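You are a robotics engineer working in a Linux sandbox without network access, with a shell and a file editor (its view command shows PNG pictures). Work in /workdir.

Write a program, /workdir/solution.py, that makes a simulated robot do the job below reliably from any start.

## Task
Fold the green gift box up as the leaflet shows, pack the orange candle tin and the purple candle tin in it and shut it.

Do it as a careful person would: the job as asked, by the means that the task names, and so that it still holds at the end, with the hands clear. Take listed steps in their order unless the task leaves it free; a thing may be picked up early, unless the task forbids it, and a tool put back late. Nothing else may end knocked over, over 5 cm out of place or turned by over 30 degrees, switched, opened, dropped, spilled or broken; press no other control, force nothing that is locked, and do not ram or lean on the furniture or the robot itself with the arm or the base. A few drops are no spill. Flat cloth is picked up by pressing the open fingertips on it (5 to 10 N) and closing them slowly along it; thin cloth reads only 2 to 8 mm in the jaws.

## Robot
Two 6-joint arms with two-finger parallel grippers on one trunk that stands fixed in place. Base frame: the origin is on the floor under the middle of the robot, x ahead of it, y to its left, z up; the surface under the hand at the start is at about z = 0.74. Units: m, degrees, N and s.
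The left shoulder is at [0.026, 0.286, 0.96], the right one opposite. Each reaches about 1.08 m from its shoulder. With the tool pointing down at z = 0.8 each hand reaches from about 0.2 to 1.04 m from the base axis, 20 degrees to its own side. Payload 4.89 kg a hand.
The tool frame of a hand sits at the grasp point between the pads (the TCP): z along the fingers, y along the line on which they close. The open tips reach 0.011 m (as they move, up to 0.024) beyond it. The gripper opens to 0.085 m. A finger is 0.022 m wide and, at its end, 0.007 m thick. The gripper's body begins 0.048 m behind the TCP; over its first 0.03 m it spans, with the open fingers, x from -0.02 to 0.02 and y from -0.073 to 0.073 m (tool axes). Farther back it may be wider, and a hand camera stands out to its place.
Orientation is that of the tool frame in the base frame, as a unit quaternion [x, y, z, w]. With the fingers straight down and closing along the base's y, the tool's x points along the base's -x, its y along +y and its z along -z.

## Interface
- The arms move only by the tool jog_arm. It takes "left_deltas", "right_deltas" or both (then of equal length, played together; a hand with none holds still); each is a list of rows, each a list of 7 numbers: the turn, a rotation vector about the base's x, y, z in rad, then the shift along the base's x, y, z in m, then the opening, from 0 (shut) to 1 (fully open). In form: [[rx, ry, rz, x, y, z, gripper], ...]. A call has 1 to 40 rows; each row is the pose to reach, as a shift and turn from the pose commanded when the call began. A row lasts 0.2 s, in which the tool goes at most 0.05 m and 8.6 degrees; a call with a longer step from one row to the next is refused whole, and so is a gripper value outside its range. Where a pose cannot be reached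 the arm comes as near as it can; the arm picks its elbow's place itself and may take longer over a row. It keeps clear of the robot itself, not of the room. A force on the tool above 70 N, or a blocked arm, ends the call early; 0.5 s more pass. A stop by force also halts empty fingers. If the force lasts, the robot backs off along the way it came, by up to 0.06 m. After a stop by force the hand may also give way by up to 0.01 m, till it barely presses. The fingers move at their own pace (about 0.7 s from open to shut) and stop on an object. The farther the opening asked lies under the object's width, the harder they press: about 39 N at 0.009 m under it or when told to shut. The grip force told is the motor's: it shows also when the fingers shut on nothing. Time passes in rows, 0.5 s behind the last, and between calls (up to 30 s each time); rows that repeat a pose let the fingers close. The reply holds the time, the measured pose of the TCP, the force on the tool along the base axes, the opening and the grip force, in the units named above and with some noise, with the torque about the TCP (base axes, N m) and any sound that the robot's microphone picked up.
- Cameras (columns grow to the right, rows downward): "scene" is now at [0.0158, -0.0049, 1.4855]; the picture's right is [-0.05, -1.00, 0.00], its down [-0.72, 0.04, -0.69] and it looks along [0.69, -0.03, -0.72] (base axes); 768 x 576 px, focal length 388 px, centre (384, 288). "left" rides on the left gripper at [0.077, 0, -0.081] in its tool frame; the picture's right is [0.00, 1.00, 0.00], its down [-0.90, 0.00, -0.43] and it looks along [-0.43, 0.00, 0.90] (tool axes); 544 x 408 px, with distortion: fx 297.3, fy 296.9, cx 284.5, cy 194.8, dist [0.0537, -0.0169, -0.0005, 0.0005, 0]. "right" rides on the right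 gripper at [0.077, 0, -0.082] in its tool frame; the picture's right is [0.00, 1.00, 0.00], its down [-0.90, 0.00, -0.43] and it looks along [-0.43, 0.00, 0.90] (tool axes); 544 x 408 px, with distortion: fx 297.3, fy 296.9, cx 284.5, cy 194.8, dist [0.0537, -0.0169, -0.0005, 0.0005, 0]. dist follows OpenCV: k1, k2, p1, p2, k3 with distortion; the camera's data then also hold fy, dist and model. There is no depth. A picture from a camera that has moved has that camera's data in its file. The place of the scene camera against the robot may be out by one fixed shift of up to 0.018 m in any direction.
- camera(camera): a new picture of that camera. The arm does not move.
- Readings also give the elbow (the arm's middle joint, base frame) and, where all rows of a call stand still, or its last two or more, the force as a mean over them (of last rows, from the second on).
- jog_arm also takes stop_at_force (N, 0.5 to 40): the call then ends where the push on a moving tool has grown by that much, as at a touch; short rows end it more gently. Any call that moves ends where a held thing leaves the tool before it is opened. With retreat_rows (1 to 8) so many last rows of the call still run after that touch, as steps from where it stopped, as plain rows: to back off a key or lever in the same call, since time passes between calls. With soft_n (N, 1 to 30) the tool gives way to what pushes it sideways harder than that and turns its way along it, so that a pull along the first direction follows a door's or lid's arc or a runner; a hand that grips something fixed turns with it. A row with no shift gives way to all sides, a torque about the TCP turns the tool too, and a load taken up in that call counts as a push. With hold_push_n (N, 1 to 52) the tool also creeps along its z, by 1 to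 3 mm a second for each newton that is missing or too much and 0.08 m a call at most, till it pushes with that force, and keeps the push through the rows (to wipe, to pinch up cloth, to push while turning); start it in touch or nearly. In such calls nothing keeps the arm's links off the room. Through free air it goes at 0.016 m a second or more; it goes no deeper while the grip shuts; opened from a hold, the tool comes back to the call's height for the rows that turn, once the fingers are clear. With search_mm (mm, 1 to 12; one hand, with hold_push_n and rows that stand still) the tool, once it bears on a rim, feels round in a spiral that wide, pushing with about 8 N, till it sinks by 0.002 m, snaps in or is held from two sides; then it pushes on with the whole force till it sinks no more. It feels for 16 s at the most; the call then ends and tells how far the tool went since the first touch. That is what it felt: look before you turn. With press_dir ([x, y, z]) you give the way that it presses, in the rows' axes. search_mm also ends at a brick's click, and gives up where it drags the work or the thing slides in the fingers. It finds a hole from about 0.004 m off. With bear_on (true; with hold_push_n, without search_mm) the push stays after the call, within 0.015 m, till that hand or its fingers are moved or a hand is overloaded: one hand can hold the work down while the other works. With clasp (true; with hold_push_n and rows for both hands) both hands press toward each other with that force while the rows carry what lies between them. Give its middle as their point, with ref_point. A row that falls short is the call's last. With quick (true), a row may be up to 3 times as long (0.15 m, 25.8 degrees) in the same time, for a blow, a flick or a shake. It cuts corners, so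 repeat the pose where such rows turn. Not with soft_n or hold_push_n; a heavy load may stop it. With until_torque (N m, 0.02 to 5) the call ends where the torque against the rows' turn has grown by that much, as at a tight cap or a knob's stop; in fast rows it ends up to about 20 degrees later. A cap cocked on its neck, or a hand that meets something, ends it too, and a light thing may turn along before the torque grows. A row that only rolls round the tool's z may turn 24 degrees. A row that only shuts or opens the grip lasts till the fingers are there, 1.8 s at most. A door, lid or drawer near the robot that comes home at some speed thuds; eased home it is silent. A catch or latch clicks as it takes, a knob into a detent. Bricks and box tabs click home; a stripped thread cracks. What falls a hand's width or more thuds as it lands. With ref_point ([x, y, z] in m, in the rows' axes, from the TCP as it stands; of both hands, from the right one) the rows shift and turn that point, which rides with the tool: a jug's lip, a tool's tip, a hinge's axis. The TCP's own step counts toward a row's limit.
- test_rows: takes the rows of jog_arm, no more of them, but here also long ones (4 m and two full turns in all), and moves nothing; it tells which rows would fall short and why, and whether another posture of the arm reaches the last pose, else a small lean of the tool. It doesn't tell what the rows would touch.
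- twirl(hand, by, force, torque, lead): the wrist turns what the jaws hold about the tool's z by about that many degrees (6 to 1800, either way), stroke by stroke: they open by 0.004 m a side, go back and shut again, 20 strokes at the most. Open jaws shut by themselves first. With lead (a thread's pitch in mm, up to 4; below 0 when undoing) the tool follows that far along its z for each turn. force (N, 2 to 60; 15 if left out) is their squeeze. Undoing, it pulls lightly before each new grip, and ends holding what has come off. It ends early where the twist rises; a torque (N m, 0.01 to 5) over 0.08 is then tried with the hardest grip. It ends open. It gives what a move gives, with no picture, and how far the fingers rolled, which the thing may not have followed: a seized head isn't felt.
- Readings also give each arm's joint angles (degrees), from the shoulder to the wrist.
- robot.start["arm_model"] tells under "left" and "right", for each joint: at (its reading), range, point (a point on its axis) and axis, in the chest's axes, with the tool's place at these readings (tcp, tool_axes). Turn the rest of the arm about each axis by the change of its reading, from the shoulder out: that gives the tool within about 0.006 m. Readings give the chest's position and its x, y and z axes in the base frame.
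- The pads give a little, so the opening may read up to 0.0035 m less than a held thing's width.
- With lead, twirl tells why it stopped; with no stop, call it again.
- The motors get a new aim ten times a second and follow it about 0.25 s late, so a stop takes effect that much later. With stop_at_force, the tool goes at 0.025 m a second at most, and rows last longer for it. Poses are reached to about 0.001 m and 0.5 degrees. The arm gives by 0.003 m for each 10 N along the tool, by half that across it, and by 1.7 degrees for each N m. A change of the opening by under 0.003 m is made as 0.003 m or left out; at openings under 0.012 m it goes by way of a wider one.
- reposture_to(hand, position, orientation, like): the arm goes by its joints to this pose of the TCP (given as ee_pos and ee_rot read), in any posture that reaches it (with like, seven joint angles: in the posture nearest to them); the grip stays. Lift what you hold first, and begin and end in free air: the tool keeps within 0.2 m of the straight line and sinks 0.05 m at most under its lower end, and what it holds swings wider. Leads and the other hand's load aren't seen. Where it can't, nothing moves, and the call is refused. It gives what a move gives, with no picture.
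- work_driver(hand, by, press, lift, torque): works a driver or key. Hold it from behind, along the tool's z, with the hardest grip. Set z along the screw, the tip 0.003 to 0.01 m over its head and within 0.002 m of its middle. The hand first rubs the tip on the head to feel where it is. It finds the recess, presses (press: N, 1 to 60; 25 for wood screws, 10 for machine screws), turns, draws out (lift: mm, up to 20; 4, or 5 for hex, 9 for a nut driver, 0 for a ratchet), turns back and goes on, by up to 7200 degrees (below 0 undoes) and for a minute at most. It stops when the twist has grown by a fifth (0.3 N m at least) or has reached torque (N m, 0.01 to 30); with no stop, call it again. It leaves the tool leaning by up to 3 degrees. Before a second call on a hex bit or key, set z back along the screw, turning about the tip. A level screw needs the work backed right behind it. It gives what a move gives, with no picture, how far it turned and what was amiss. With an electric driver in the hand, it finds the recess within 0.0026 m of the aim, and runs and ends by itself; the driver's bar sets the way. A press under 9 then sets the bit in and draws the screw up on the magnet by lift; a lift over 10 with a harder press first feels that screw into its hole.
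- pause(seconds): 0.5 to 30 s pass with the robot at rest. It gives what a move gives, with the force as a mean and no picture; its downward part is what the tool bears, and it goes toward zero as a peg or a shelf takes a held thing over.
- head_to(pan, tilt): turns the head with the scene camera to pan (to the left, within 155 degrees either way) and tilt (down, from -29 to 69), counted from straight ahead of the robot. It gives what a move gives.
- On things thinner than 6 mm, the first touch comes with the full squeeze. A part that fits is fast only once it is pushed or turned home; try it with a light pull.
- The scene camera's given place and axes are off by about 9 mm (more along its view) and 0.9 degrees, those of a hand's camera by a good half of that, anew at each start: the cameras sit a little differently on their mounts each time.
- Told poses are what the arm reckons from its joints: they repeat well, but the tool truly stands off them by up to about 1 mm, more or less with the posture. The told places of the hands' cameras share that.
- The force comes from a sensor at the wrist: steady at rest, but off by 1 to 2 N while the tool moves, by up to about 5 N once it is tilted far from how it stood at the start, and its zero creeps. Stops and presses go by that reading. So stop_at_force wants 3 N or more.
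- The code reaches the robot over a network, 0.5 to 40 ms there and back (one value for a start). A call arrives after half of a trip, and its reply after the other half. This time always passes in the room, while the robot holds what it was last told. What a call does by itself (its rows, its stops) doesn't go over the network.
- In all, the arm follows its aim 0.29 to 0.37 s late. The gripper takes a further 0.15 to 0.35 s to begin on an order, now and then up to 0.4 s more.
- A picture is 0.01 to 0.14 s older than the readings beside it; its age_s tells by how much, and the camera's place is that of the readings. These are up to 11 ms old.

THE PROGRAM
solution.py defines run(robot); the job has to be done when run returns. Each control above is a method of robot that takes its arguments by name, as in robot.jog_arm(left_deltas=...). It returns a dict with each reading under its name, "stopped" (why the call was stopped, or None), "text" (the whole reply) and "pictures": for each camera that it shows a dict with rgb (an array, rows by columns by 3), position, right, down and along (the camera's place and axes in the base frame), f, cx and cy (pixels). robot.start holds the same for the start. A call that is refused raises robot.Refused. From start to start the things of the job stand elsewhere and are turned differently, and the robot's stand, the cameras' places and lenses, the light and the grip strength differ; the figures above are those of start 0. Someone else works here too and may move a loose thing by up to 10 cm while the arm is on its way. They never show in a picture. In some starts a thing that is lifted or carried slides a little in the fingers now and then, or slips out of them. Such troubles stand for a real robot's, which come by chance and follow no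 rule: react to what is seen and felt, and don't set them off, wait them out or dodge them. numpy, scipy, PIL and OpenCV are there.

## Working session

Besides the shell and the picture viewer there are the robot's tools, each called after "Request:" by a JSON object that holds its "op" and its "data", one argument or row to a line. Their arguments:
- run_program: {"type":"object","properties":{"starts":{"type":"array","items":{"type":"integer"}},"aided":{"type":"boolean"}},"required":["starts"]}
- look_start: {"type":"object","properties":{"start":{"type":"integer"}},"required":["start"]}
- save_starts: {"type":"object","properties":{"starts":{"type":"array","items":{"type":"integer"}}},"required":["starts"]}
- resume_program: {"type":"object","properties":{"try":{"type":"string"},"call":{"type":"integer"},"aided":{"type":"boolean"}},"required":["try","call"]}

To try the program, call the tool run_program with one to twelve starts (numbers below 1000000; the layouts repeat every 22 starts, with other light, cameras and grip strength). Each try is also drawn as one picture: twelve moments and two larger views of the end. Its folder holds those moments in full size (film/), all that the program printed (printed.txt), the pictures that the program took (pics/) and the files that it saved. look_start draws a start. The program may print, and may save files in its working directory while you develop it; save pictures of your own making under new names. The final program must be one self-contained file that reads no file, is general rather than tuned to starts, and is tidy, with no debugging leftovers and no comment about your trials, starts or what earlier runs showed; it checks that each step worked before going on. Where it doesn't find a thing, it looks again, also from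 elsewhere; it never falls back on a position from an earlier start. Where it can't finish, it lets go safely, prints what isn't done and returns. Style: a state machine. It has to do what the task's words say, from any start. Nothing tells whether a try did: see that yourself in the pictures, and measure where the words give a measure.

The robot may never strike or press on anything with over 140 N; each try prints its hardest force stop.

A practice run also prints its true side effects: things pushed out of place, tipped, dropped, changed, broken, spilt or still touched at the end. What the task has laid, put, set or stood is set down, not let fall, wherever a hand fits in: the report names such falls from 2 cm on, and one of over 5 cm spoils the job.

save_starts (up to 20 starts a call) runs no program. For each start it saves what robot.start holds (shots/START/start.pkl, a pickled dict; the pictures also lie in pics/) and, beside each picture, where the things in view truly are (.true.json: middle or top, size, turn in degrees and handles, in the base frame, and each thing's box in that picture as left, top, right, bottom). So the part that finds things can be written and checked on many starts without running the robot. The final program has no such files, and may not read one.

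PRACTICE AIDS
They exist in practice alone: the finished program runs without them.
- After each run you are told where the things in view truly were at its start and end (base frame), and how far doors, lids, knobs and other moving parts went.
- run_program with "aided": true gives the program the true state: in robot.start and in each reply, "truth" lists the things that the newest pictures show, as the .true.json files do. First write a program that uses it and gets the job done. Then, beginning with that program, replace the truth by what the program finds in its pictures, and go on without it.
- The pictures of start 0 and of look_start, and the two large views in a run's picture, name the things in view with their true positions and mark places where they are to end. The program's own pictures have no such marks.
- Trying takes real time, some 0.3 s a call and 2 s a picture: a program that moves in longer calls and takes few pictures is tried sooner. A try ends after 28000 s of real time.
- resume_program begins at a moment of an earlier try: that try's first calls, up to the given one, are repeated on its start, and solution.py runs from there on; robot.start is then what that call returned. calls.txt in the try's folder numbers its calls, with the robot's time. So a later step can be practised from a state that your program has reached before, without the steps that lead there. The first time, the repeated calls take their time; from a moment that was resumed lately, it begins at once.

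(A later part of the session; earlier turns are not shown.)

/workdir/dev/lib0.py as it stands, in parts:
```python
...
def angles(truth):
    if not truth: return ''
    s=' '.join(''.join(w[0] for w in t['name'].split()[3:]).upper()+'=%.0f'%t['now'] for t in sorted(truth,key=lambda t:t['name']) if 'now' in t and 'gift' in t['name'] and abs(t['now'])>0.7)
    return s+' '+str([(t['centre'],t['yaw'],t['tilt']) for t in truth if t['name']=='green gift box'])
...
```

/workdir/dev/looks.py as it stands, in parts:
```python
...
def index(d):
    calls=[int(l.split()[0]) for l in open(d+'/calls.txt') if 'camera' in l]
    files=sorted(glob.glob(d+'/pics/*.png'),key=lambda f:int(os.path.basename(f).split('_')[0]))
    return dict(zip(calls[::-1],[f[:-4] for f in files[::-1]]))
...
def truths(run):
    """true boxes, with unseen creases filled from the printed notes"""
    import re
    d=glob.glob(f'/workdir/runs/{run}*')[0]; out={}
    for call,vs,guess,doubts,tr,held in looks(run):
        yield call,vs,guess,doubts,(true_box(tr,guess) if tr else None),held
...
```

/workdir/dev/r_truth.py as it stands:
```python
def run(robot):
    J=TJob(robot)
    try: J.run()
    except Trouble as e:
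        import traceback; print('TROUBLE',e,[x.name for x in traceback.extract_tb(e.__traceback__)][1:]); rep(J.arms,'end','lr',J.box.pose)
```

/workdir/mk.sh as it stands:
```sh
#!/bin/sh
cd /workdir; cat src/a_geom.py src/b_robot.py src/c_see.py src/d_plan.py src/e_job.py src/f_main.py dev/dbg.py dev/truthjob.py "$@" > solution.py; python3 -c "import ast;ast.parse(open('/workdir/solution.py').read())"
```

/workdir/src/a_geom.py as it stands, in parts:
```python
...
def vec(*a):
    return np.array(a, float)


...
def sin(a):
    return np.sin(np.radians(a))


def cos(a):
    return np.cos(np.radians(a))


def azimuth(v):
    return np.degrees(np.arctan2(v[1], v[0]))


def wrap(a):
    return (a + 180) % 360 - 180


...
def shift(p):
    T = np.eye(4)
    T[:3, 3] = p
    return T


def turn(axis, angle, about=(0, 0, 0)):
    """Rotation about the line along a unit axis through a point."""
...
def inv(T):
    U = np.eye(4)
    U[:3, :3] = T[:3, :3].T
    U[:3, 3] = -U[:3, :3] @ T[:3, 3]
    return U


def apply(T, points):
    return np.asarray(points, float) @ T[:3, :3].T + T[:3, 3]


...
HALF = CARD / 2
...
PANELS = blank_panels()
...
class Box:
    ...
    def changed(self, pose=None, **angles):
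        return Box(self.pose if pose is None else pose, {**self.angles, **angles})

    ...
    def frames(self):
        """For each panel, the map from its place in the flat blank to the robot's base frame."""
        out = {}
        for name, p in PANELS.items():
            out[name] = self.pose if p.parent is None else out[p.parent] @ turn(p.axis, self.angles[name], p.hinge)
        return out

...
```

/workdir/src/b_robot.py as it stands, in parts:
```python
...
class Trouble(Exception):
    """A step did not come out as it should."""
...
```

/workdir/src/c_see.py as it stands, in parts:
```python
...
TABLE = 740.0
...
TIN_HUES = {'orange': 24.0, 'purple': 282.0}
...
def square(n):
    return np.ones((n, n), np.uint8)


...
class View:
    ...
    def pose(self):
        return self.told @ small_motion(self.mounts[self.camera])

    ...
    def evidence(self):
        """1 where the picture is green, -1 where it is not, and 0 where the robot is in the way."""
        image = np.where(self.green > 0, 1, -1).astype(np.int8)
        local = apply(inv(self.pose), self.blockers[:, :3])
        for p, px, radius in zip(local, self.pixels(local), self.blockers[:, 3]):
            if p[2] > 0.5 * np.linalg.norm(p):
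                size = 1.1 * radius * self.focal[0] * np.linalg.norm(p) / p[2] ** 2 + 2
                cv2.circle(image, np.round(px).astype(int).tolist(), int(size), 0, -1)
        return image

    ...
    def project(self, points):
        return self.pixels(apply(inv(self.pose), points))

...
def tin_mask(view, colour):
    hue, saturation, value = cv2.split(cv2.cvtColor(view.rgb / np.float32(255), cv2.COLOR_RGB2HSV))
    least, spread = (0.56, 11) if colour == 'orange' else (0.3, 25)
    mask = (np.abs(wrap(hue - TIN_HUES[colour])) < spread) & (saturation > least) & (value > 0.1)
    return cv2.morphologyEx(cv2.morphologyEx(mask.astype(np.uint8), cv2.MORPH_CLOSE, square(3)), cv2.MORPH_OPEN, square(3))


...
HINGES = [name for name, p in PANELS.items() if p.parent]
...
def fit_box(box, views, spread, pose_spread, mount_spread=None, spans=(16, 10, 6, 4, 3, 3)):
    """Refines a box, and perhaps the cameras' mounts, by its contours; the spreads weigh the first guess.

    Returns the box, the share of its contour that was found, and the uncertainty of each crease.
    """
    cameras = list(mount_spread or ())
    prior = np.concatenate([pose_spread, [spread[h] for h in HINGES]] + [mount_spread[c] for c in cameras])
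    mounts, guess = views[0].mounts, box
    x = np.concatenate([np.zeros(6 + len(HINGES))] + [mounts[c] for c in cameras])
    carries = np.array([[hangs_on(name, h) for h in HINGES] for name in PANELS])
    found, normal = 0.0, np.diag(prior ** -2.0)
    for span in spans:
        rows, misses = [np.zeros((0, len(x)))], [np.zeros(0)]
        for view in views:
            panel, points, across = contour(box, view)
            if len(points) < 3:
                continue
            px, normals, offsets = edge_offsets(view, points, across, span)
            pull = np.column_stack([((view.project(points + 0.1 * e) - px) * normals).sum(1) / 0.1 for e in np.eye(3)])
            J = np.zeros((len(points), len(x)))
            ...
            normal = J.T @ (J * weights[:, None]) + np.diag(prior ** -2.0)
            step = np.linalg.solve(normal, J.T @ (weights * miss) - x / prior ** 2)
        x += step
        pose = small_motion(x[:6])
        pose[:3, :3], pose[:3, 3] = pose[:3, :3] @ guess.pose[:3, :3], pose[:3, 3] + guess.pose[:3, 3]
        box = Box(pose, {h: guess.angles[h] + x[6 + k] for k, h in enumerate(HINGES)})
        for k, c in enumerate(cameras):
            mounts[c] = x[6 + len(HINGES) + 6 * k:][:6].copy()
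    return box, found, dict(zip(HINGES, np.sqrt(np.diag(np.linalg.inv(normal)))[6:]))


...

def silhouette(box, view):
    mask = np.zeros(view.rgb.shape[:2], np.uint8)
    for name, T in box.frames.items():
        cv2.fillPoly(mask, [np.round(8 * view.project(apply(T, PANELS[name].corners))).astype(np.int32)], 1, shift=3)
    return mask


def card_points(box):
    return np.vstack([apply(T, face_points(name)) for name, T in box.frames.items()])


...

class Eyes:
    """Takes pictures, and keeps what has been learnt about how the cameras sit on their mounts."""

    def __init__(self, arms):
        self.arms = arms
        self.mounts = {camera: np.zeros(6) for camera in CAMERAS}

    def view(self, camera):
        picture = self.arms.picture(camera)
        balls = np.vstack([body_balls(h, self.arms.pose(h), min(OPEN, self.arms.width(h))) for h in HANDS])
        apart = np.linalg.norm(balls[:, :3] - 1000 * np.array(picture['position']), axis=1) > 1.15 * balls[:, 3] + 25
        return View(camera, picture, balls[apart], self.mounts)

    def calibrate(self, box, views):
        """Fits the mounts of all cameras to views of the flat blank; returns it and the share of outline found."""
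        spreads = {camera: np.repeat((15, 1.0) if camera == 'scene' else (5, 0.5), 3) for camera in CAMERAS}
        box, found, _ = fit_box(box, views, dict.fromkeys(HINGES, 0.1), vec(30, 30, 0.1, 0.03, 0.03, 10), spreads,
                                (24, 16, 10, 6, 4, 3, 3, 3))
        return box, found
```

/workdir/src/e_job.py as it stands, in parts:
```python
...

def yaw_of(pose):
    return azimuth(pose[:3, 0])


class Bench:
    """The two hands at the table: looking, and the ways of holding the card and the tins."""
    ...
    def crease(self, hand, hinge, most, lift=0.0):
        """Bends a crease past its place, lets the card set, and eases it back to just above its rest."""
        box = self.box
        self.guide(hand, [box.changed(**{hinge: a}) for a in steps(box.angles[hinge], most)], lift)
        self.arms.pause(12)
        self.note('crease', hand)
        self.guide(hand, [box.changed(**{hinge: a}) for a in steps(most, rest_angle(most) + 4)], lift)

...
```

View /workdir/pics/l2.png

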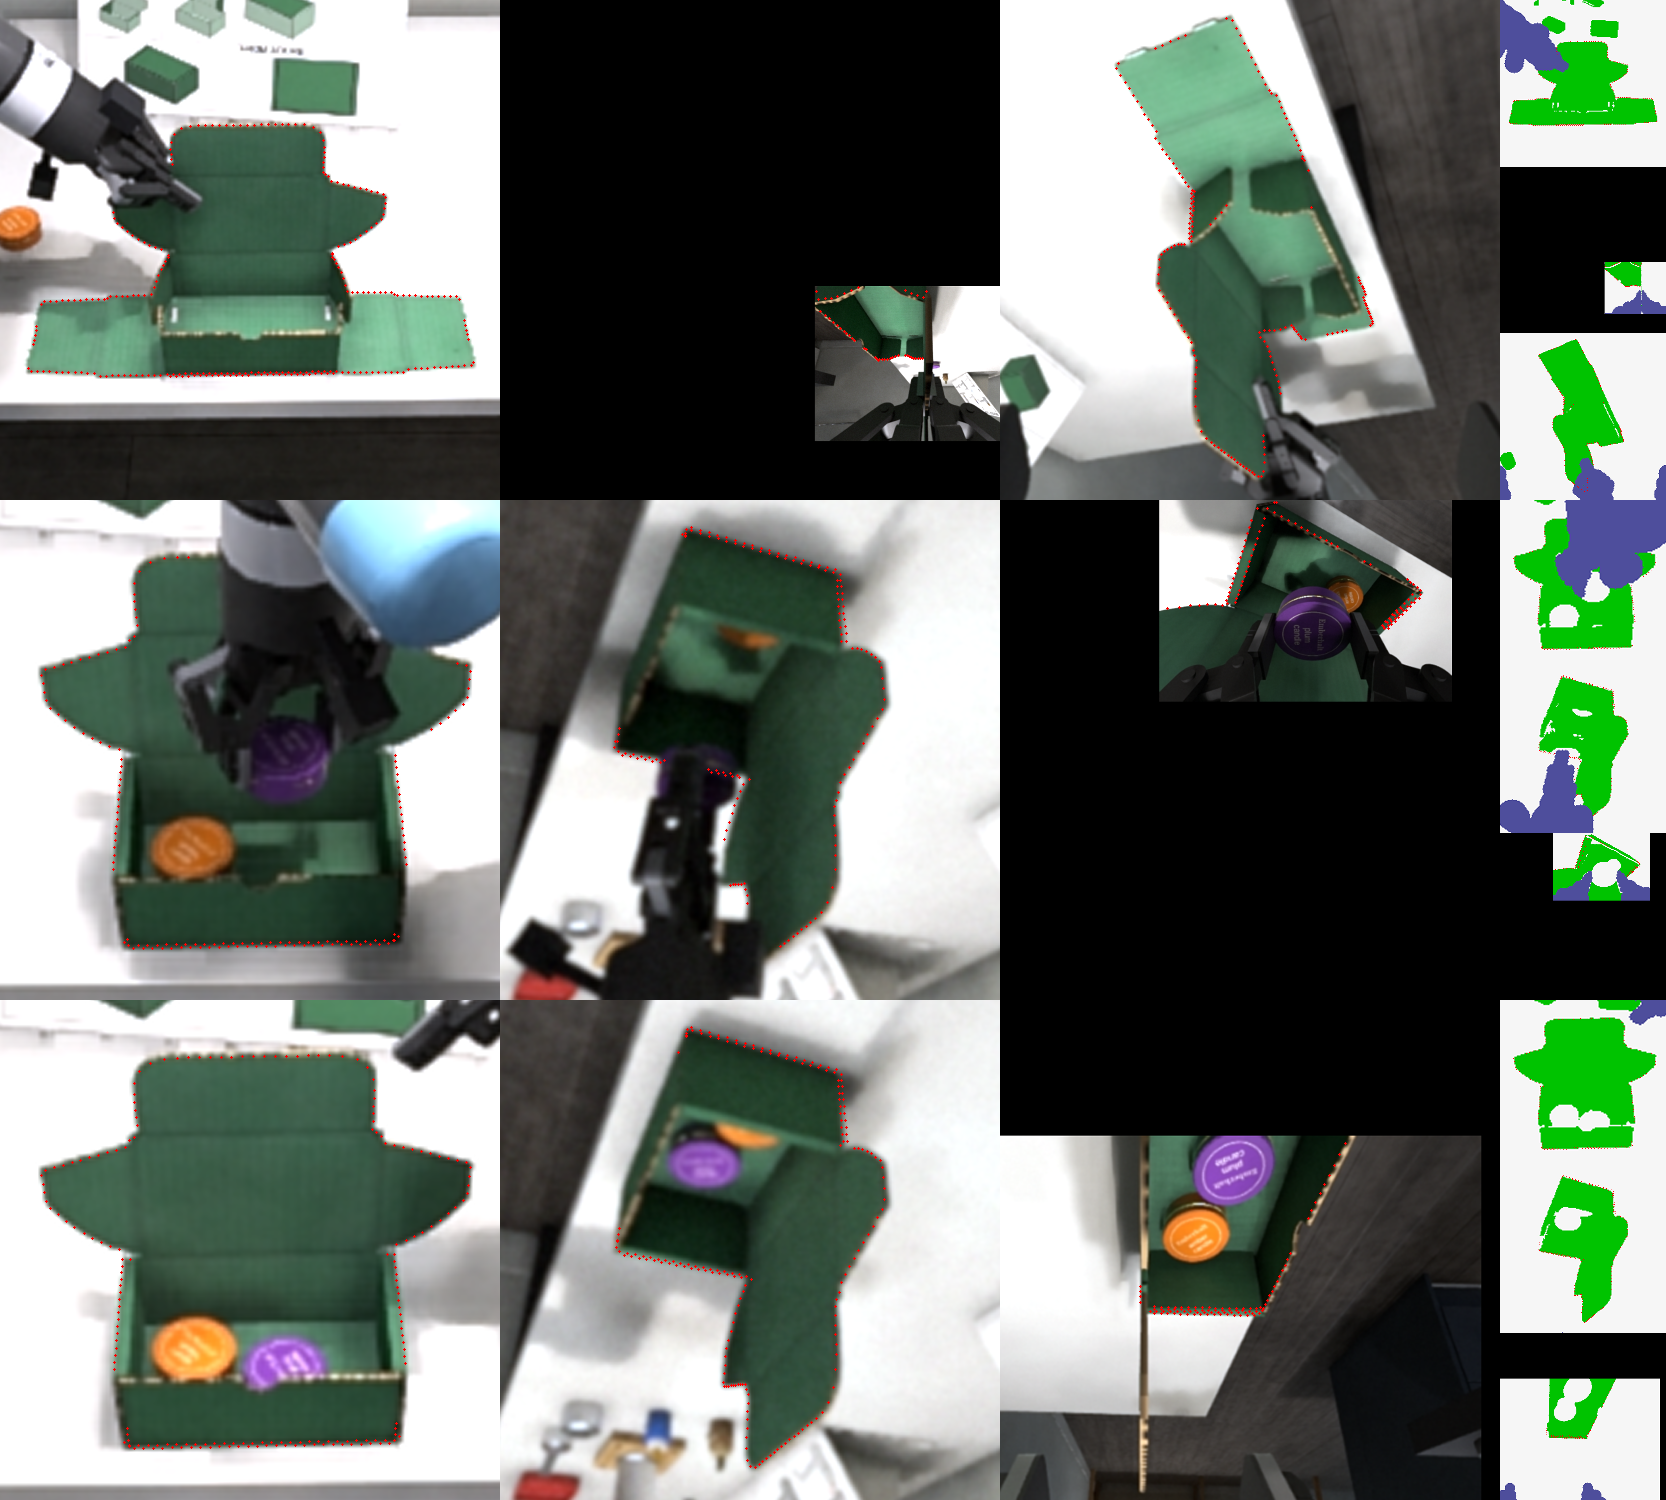

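```bash
cd /workdir; python3 - <<'E'
p='/workdir/src/c_see.py'; s=open(p).read()
s=s.replace('''        """1 where the picture is green, -1 where it is not, and 0 where the robot is in the way."""
        image = np.where(self.green > 0, 1, -1).astype(np.int8)
''','''        """1 where the picture is green, -1 where it is not, and 0 where the robot or a tin is in the way."""
        image = np.where(self.green > 0, 1, -1).astype(np.int8)
        for colour in TIN_HUES:
            image[cv2.morphologyEx(tin_mask(self, colour), cv2.MORPH_CLOSE, square(9)) > 0] = 0
''')
old=s[s.index("def silhouette(box, view):"):s.index("def card_points(box):")]
new='''def silhouette(box, view):
    corners = [apply(T, PANELS[name].corners) for name, T in box.frames.items()]
    pixels = np.round(8 * view.project(np.vstack(corners))).astype(np.int32)
    mask = np.zeros(view.rgb.shape[:2], np.uint8)
    for polygon in np.split(pixels, np.cumsum([len(c) for c in corners[:-1]])):
        cv2.fillPoly(mask, [polygon], 1, shift=3)
    return mask


'''
s=s.replace(old,new)
s=s.replace('''class Eyes:
''','''def locate(guess, views, thorough):
    """The box as the pictures show it, starting from a guess. A thorough look also doubts every crease."""
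    distances = [np.linalg.norm(view.pose[:3, 3] - guess.pose[:3, 3]) for view in views]

    def agreement(box):
        """Area of the box's silhouettes that is green in the pictures from afar, less the area that is not."""
        return sum(view.evidence[silhouette(box, view) > 0].sum() * (distance / view.focal[0]) ** 2
                   for view, distance in zip(views, distances) if distance > 420)

    def refined(box):
        flat = {h: 0.0 for h in HINGES if abs(box.angles[h]) < 3 and h != 'lid'}
        spread = {h: 1 if h in flat else 2 if h == 'lid' or abs(box.angles[h] - 90) < 2 else 6 for h in HINGES}
        box, found = fit_box(box.changed(**flat), views, spread, vec(10, 10, 0.3, 0.2, 0.2, 5))
        return box.changed(shift((*box.pose[:2, 3], TABLE + HALF)) @ turn(Z, yaw_of(box.pose))), found

    def moved(box):
        for size, n in ((30, 4), (10, 2)):
            box = max((box.changed(shift((size * i, size * j, 0)) @ box.pose @ turn(Z, size * k / 3))
                       for i, j, k in product(range(-n, n + 1), repeat=3)), key=agreement)
        return box

    def refolded(box):
        for _ in range(6):
            best = max((box.changed(**{h: a}) for h in HINGES for a in range(0, 121, 10)), key=agreement)
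            if agreement(best) < agreement(box) + 300:
                break
            box = best
        return box
    box, found = refined(guess)
    if found < 0.7:
        box, found = max((box, found), refined(moved(guess)), key=lambda fit: agreement(fit[0]))
    for _ in range(2 if thorough else 0):
        other = refolded(box)
        if other is box:
            break
        box, found = refined(other)
    if found < 0.5:
        raise Trouble('the box does not look as it should')
    return box


class Eyes:
''')
s=s.replace("""    Returns the box, the share of its contour that was found, and the uncertainty of each crease.
""","""    Returns the box and the share of its contour that was found.
""").replace("""    return box, found, dict(zip(HINGES, np.sqrt(np.diag(np.linalg.inv(normal)))[6:]))""","    return box, found")
s=s.replace("    found, normal = 0.0, np.diag(prior ** -2.0)\n","    found = 0.0\n")
s=s.replace("""        box, found, _ = fit_box(box, views, dict.fromkeys(HINGES, 0.1), vec(30, 30, 0.1, 0.03, 0.03, 10), spreads,
                                (24, 16, 10, 6, 4, 3, 3, 3))
        return box, found""","""        return fit_box(box, views, dict.fromkeys(HINGES, 0.1), vec(30, 30, 0.1, 0.03, 0.03, 10), spreads,
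                       (24, 16, 10, 6, 4, 3, 3, 3))""")
open(p,'w').write(s)
p='/workdir/src/e_job.py'; s=open(p).read()
s=s.replace('''def yaw_of(pose):
    return azimuth(pose[:3, 0])


''','')
open(p,'w').write(s)
p='/workdir/src/a_geom.py'; s=open(p).read()
s=s.replace('''def wrap(a):''','''def yaw_of(pose):
    return azimuth(pose[:3, 0])


def wrap(a):''')
open(p,'w').write(s)
E
./mk.sh dev/r_truth.py; cd dev; cat > l3.py <<'E'
from looks import *
rng=np.random.default_rng(0)
mode=sys.argv[1]
for run in sys.argv[2:]:
  print(run)
  for call,vs,guess,doubts,tb,held in truths(run):
    views=vs(); t=time.time()
    clean=min(np.linalg.norm(v.pose[:3,3]-guess.pose[:3,3]) for v in views)>420 and not held
    if mode=='move':
        if held: continue
        a=rng.uniform(0,360); guess=guess.changed(shift(rng.uniform(25,100)*vec(cos(a),sin(a),0))@guess.pose@turn(Z,rng.uniform(-25,25)))
    if mode=='fold':
        if not clean: continue
        hs=[h for h in tb.seen if tb.angles[h]>20 and not (h[:3] in('top','inn') or 'ear' in h and tb.angles['outer'+h[-1]]>60)] or ['front']; h=hs[rng.integers(len(hs))]
        guess=guess.changed(**{h:0 if tb.angles[h]>20 else 85}); print('  ',h,end=' ')
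    try: b=locate(guess,views,clean)
    except Trouble as e: print(call,e); continue
    print(call,'clean' if clean else '',b.pose[:2,3]-tb.pose[:2,3],'%.1f'%wrap(yaw_of(b.pose)-yaw_of(tb.pose)),*['%s%+.0f'%(h,b.angles[h]-tb.angles[h]) for h in tb.seen if abs(b.angles[h]-tb.angles[h])>3.5],*['(%s%+.0f)'%(h,b.angles[h]-tb.angles[h]) for h in HINGES if h not in tb.seen and abs(b.angles[h]-tb.angles[h])>12],'%.1fs'%(time.time()-t))
E
(python3 l3.py plain 059_start0 060 > /tmp/a.txt &  python3 l3.py move 059_start2 060 > /tmp/b.txt; wait); paste <(cut -c1-100 /tmp/a.txt) <(cut -c1-100 /tmp/b.txt) | column -t -s$'\t'
```

```text
bash: column: command not found
```

```bash
cat /tmp/a.txt | cut -c1-140; echo; cat /tmp/b.txt | cut -c1-140
```

```text
059_start0
40  [ 1.7 -1.4] 0.2 0.5s
50 clean [0.4 0.6] -0.3 0.8s
55  [ 0.7 -0.7] -0.1 0.3s
64 clean [0.  0.6] -0.4 1.1s
68  [ 0.4 -0.6] -0.1 0.4s
83 clean [-1.5  1.1] -0.6 frontearL+10 3.3s
87  [-0.5 -0.1] -0.4 0.5s
99 clean [-0.  -0.2] -0.4 3.1s
103  [ 0.  -0.3] -0.2 frontearR+10 0.5s
110  [0.7 0.1] 0.3 0.3s
121  [ 1.2 -1.1] 0.2 0.2s
136 clean [ 1.  -0.2] -0.0 frontearR+5 0.9s
140  [0.7 1. ] -0.3 0.3s
146  [0.4 1.1] -0.1 0.4s
157  [0.4 1.2] -0.2 0.4s
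172 clean [ 0.6 -0.4] 0.0 frontearL+5 1.0s
176  [ 0.8 -0.2] -0.0 0.6s
182  [ 0.6 -0. ] -0.2 backearL+4 0.4s
205 clean [0.7 0.6] 0.6 topR+33 innerR-36 frontearR+7 (back-13) 3.2s
209  [2.4 0.4] 0.4 0.4s
213  [1.3 0.4] 0.3 backearR+15 0.4s
219  [1. 1.] -0.2 backearR-8 0.4s
242 clean [ 1.7 -0.2] 0.6 0.9s
247  [0.8 0.9] -0.0 0.7s
253  [0.8 1.3] 0.3 0.5s
274 clean [ 0.6 -0.2] 0.6 innerL+89 topL-90 frontearL+8 backearL+21 outerL+6 2.7s
278  [0.9 0.8] 0.2 0.7s
284  [1.1 0.5] 0.2 0.6s
304 clean [1.3 0.1] 0.7 innerL+90 topL-91 frontearL+10 backearL+21 outerL+5 4.0s
060
176  [ 0.8 -0. ] -0.1 0.5s
182  [0.5 0. ] -0.3 0.7s
208 clean [ 1.9 -0.2] 0.7 3.4s
212  [1.2 0.8] 0.1 0.7s
218  [1.2 1.2] 0.2 0.5s
244 clean [ 2.  -0.5] -0.2 2.9s
254  [ 0.4 -0.1] 0.1 0.5s
263  [1.  0.3] -0.1 0.5s
274 clean [ 1.8 -0.5] -0.2 3.3s
284  [0.9 0.6] -0.1 0.6s
293 clean [ 1.5 -0.4] -0.3 2.9s
297  [1.4 0.5] -0.1 0.3s
314 clean [ 0.8 -0.1] -0.1 wingL+5 0.8s
318  [1.4 0.3] 0.1 0.4s
335 clean [ 1.8 -0.1] -0.2 wingR+5 0.8s
339  [ 1.3 -0.4] 0.4 0.3s
345  [ 0.5 -0.3] -0.1 1.3s
359 clean [2.1 0.5] 0.6 1.0s
363  [ 1.2 -0.2] 0.7 0.5s
390 clean [1.5 0.6] 0.2 topL-6 innerL+5 1.2s

059_start2
40  [-0.2  0.3] 0.0 1.8s
49 clean [-1.  -0.3] 0.6 3.4s
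54  [-0.2 -0.5] 0.1 1.8s
63 clean [-0.7 -0.2] 0.6 3.1s
68  [ 1.  -0.9] 0.3 0.4s
78 clean [-0.4 -0.6] 0.7 3.5s
83  [0.4 0.3] 0.4 1.7s
92 clean [-0.2 -0.2] 0.2 2.5s
96  [-0.6 -1.5] 0.2 2.0s
111 clean [-0.7 -0.6] 0.5 frontearL+9 5.6s
115  [-1.1 -0.9] 0.3 2.3s
127 clean [-0.2  0.1] 0.7 3.3s
131  [-0.8 -1.3] 0.4 frontearR+10 2.2s
164 clean [0.  0.2] 0.5 frontearR+5 5.3s
168  [-0.3  0.6] 0.3 0.4s
200 clean [ 0.6 -0.3] 0.1 frontearL+5 3.0s
204  [ 0.6 -1.1] 0.4 2.2s
231 clean [0.6 0.2] 0.1 topR+19 innerR-13 3.4s
235  [ 0.9 -0.1] 0.4 frontearL+4 0.3s
239  [ 1.1 -0.2] 0.4 frontearL+4 1.7s
264 clean [-0.8  0.8] 0.6 0.7s
268  [0.6 0.1] 0.5 front-4 0.5s
295 clean [0.5 0.1] 0.7 innerL+90 topL-90 frontearL+7 backearL+21 outerL+5 6.0s
299  [ 1.1 -0.2] 0.4 1.6s
325 clean [0. 1.] 0.5 innerL+88 topL-85 frontearL+7 backearL+21 outerL+5 3.2s
060
176  [ 0.8 -0. ] -0.1 1.5s
208 clean [ 1.9 -0.2] 0.7 3.6s
212  [1.2 0.8] 0.1 1.5s
244 clean [ 2.  -0.5] -0.2 3.5s
254  [0.7 0. ] 0.0 1.4s
263  [1.  0.3] -0.1 1.4s
274 clean [ 1.8 -0.5] -0.2 3.5s
284  [0.9 0.6] -0.1 1.5s
293 clean [ 1.5 -0.4] -0.3 3.6s
297  [1.4 0.5] -0.1 1.4s
314 clean [ 0.8 -0.1] -0.1 wingL+5 2.2s
318  [1.3 0.3] 0.1 1.4s
335 clean [ 1.8 -0. ] -0.2 wingR+5 2.0s
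339  [ 1.3 -0.3] 0.4 1.5s
345  [ 0.4 -0.3] -0.1 1.2s
359 clean [2.2 0.4] 0.6 2.1s
363  [ 1.2 -0.2] 0.7 1.3s
390 clean [2.  0.3] -0.2 topL-6 innerL+5 0.6s
```

```bash
cd /workdir/dev; (python3 l3.py fold 059_start0 060 > /tmp/a.txt &  python3 l3.py fold 059_start2 052 055 > /tmp/b.txt; wait); cat /tmp/a.txt /tmp/b.txt | cut -c1-140
```

```text
059_start0
   front 50 clean [0.4 0.6] -0.3 2.2s
   front 64 clean [0.1 0.6] -0.4 2.3s
   front 83 clean [-1.5  1.1] -0.6 frontearL+10 3.6s
   back 99 clean [ 0.  -0.3] -0.4 6.1s
   backearR 136 clean [ 0.9 -0.4] -0.0 frontearL+4 frontearR+5 backearR+7 2.0s
   backearL 172 clean [ 0.6 -0.4] 0.0 frontearL+5 2.0s
   frontearR 205 clean [0.6 0.6] 0.6 topR+33 innerR-36 (back-13) 4.0s
   frontearL 242 clean [ 1.7 -0.2] 0.6 frontearL-83 0.8s
   frontearL 274 clean [ 0.9 -0.2] 0.6 innerL+89 topL-90 frontearL-82 backearL+21 outerL+5 3.8s
   frontearL 304 clean [1.5 0.1] 0.7 innerL+90 topL-91 frontearL-80 backearL+21 outerL+5 3.3s
060
   frontearL 208 clean [ 1.9 -0.2] 0.7 frontearL-83 2.7s
   outerL 244 clean [ 2.  -0.5] -0.2 4.8s
   outerL 274 clean [ 1.8 -0.5] -0.2 4.6s
   outerR 293 clean [ 1.6 -0.5] -0.3 3.9s
   outerR 314 clean [ 1.1 -0.3] -0.1 wingL+4 2.8s
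   outerL 335 clean [ 2.  -0.1] -0.2 wingR+4 2.7s
   outerL 359 clean [2.4 0.3] 0.6 2.7s
   wingR 390 clean [1.7 0.4] 0.2 topL-6 innerL+5 wingR-9 1.4s
059_start2
   front 49 clean [-1.  -0.3] 0.6 2.3s
   front 63 clean [-0.7 -0.1] 0.6 2.2s
   front 78 clean [-0.4 -0.6] 0.7 2.3s
   front 92 clean [-0.3 -0.2] 0.2 2.1s
   front 111 clean [-0.7 -0.6] 0.5 frontearL+9 3.1s
   front 127 clean [-0.1  0. ] 0.7 2.2s
   backearR 164 clean [0.  0.2] 0.5 frontearR+5 3.3s
   backearL 200 clean [ 0.6 -0.3] 0.1 frontearL+5 3.5s
   outerR 231 clean [0.6 0.2] 0.1 topR+19 innerR-13 2.1s
   frontearL 264 clean [-0.2  0.7] 0.8 frontearL-84 1.0s
   frontearL 295 clean [0.9 0.1] 0.7 innerL+90 topL-90 frontearL-83 backearL+21 outerL+5 3.1s
   frontearL 325 clean [0.3 1.1] 0.4 innerL+88 topL-85 frontearL-83 backearL+21 outerL+5 2.5s
052
   front 51 clean [0.3 0.4] -0.0 3.0s
   front 67 clean [0.5 0.2] -0.5 3.1s
   front 85 clean [-1.  0.] -0.1 2.8s
   front 104 clean [-1.3  0.1] -0.7 1.8s
   frontearL 143 clean [0.4 0.6] 0.3 frontearL-73 1.0s
   frontearR 179 clean [0.5 0.6] 0.3 frontearR-73 0.7s
055
```

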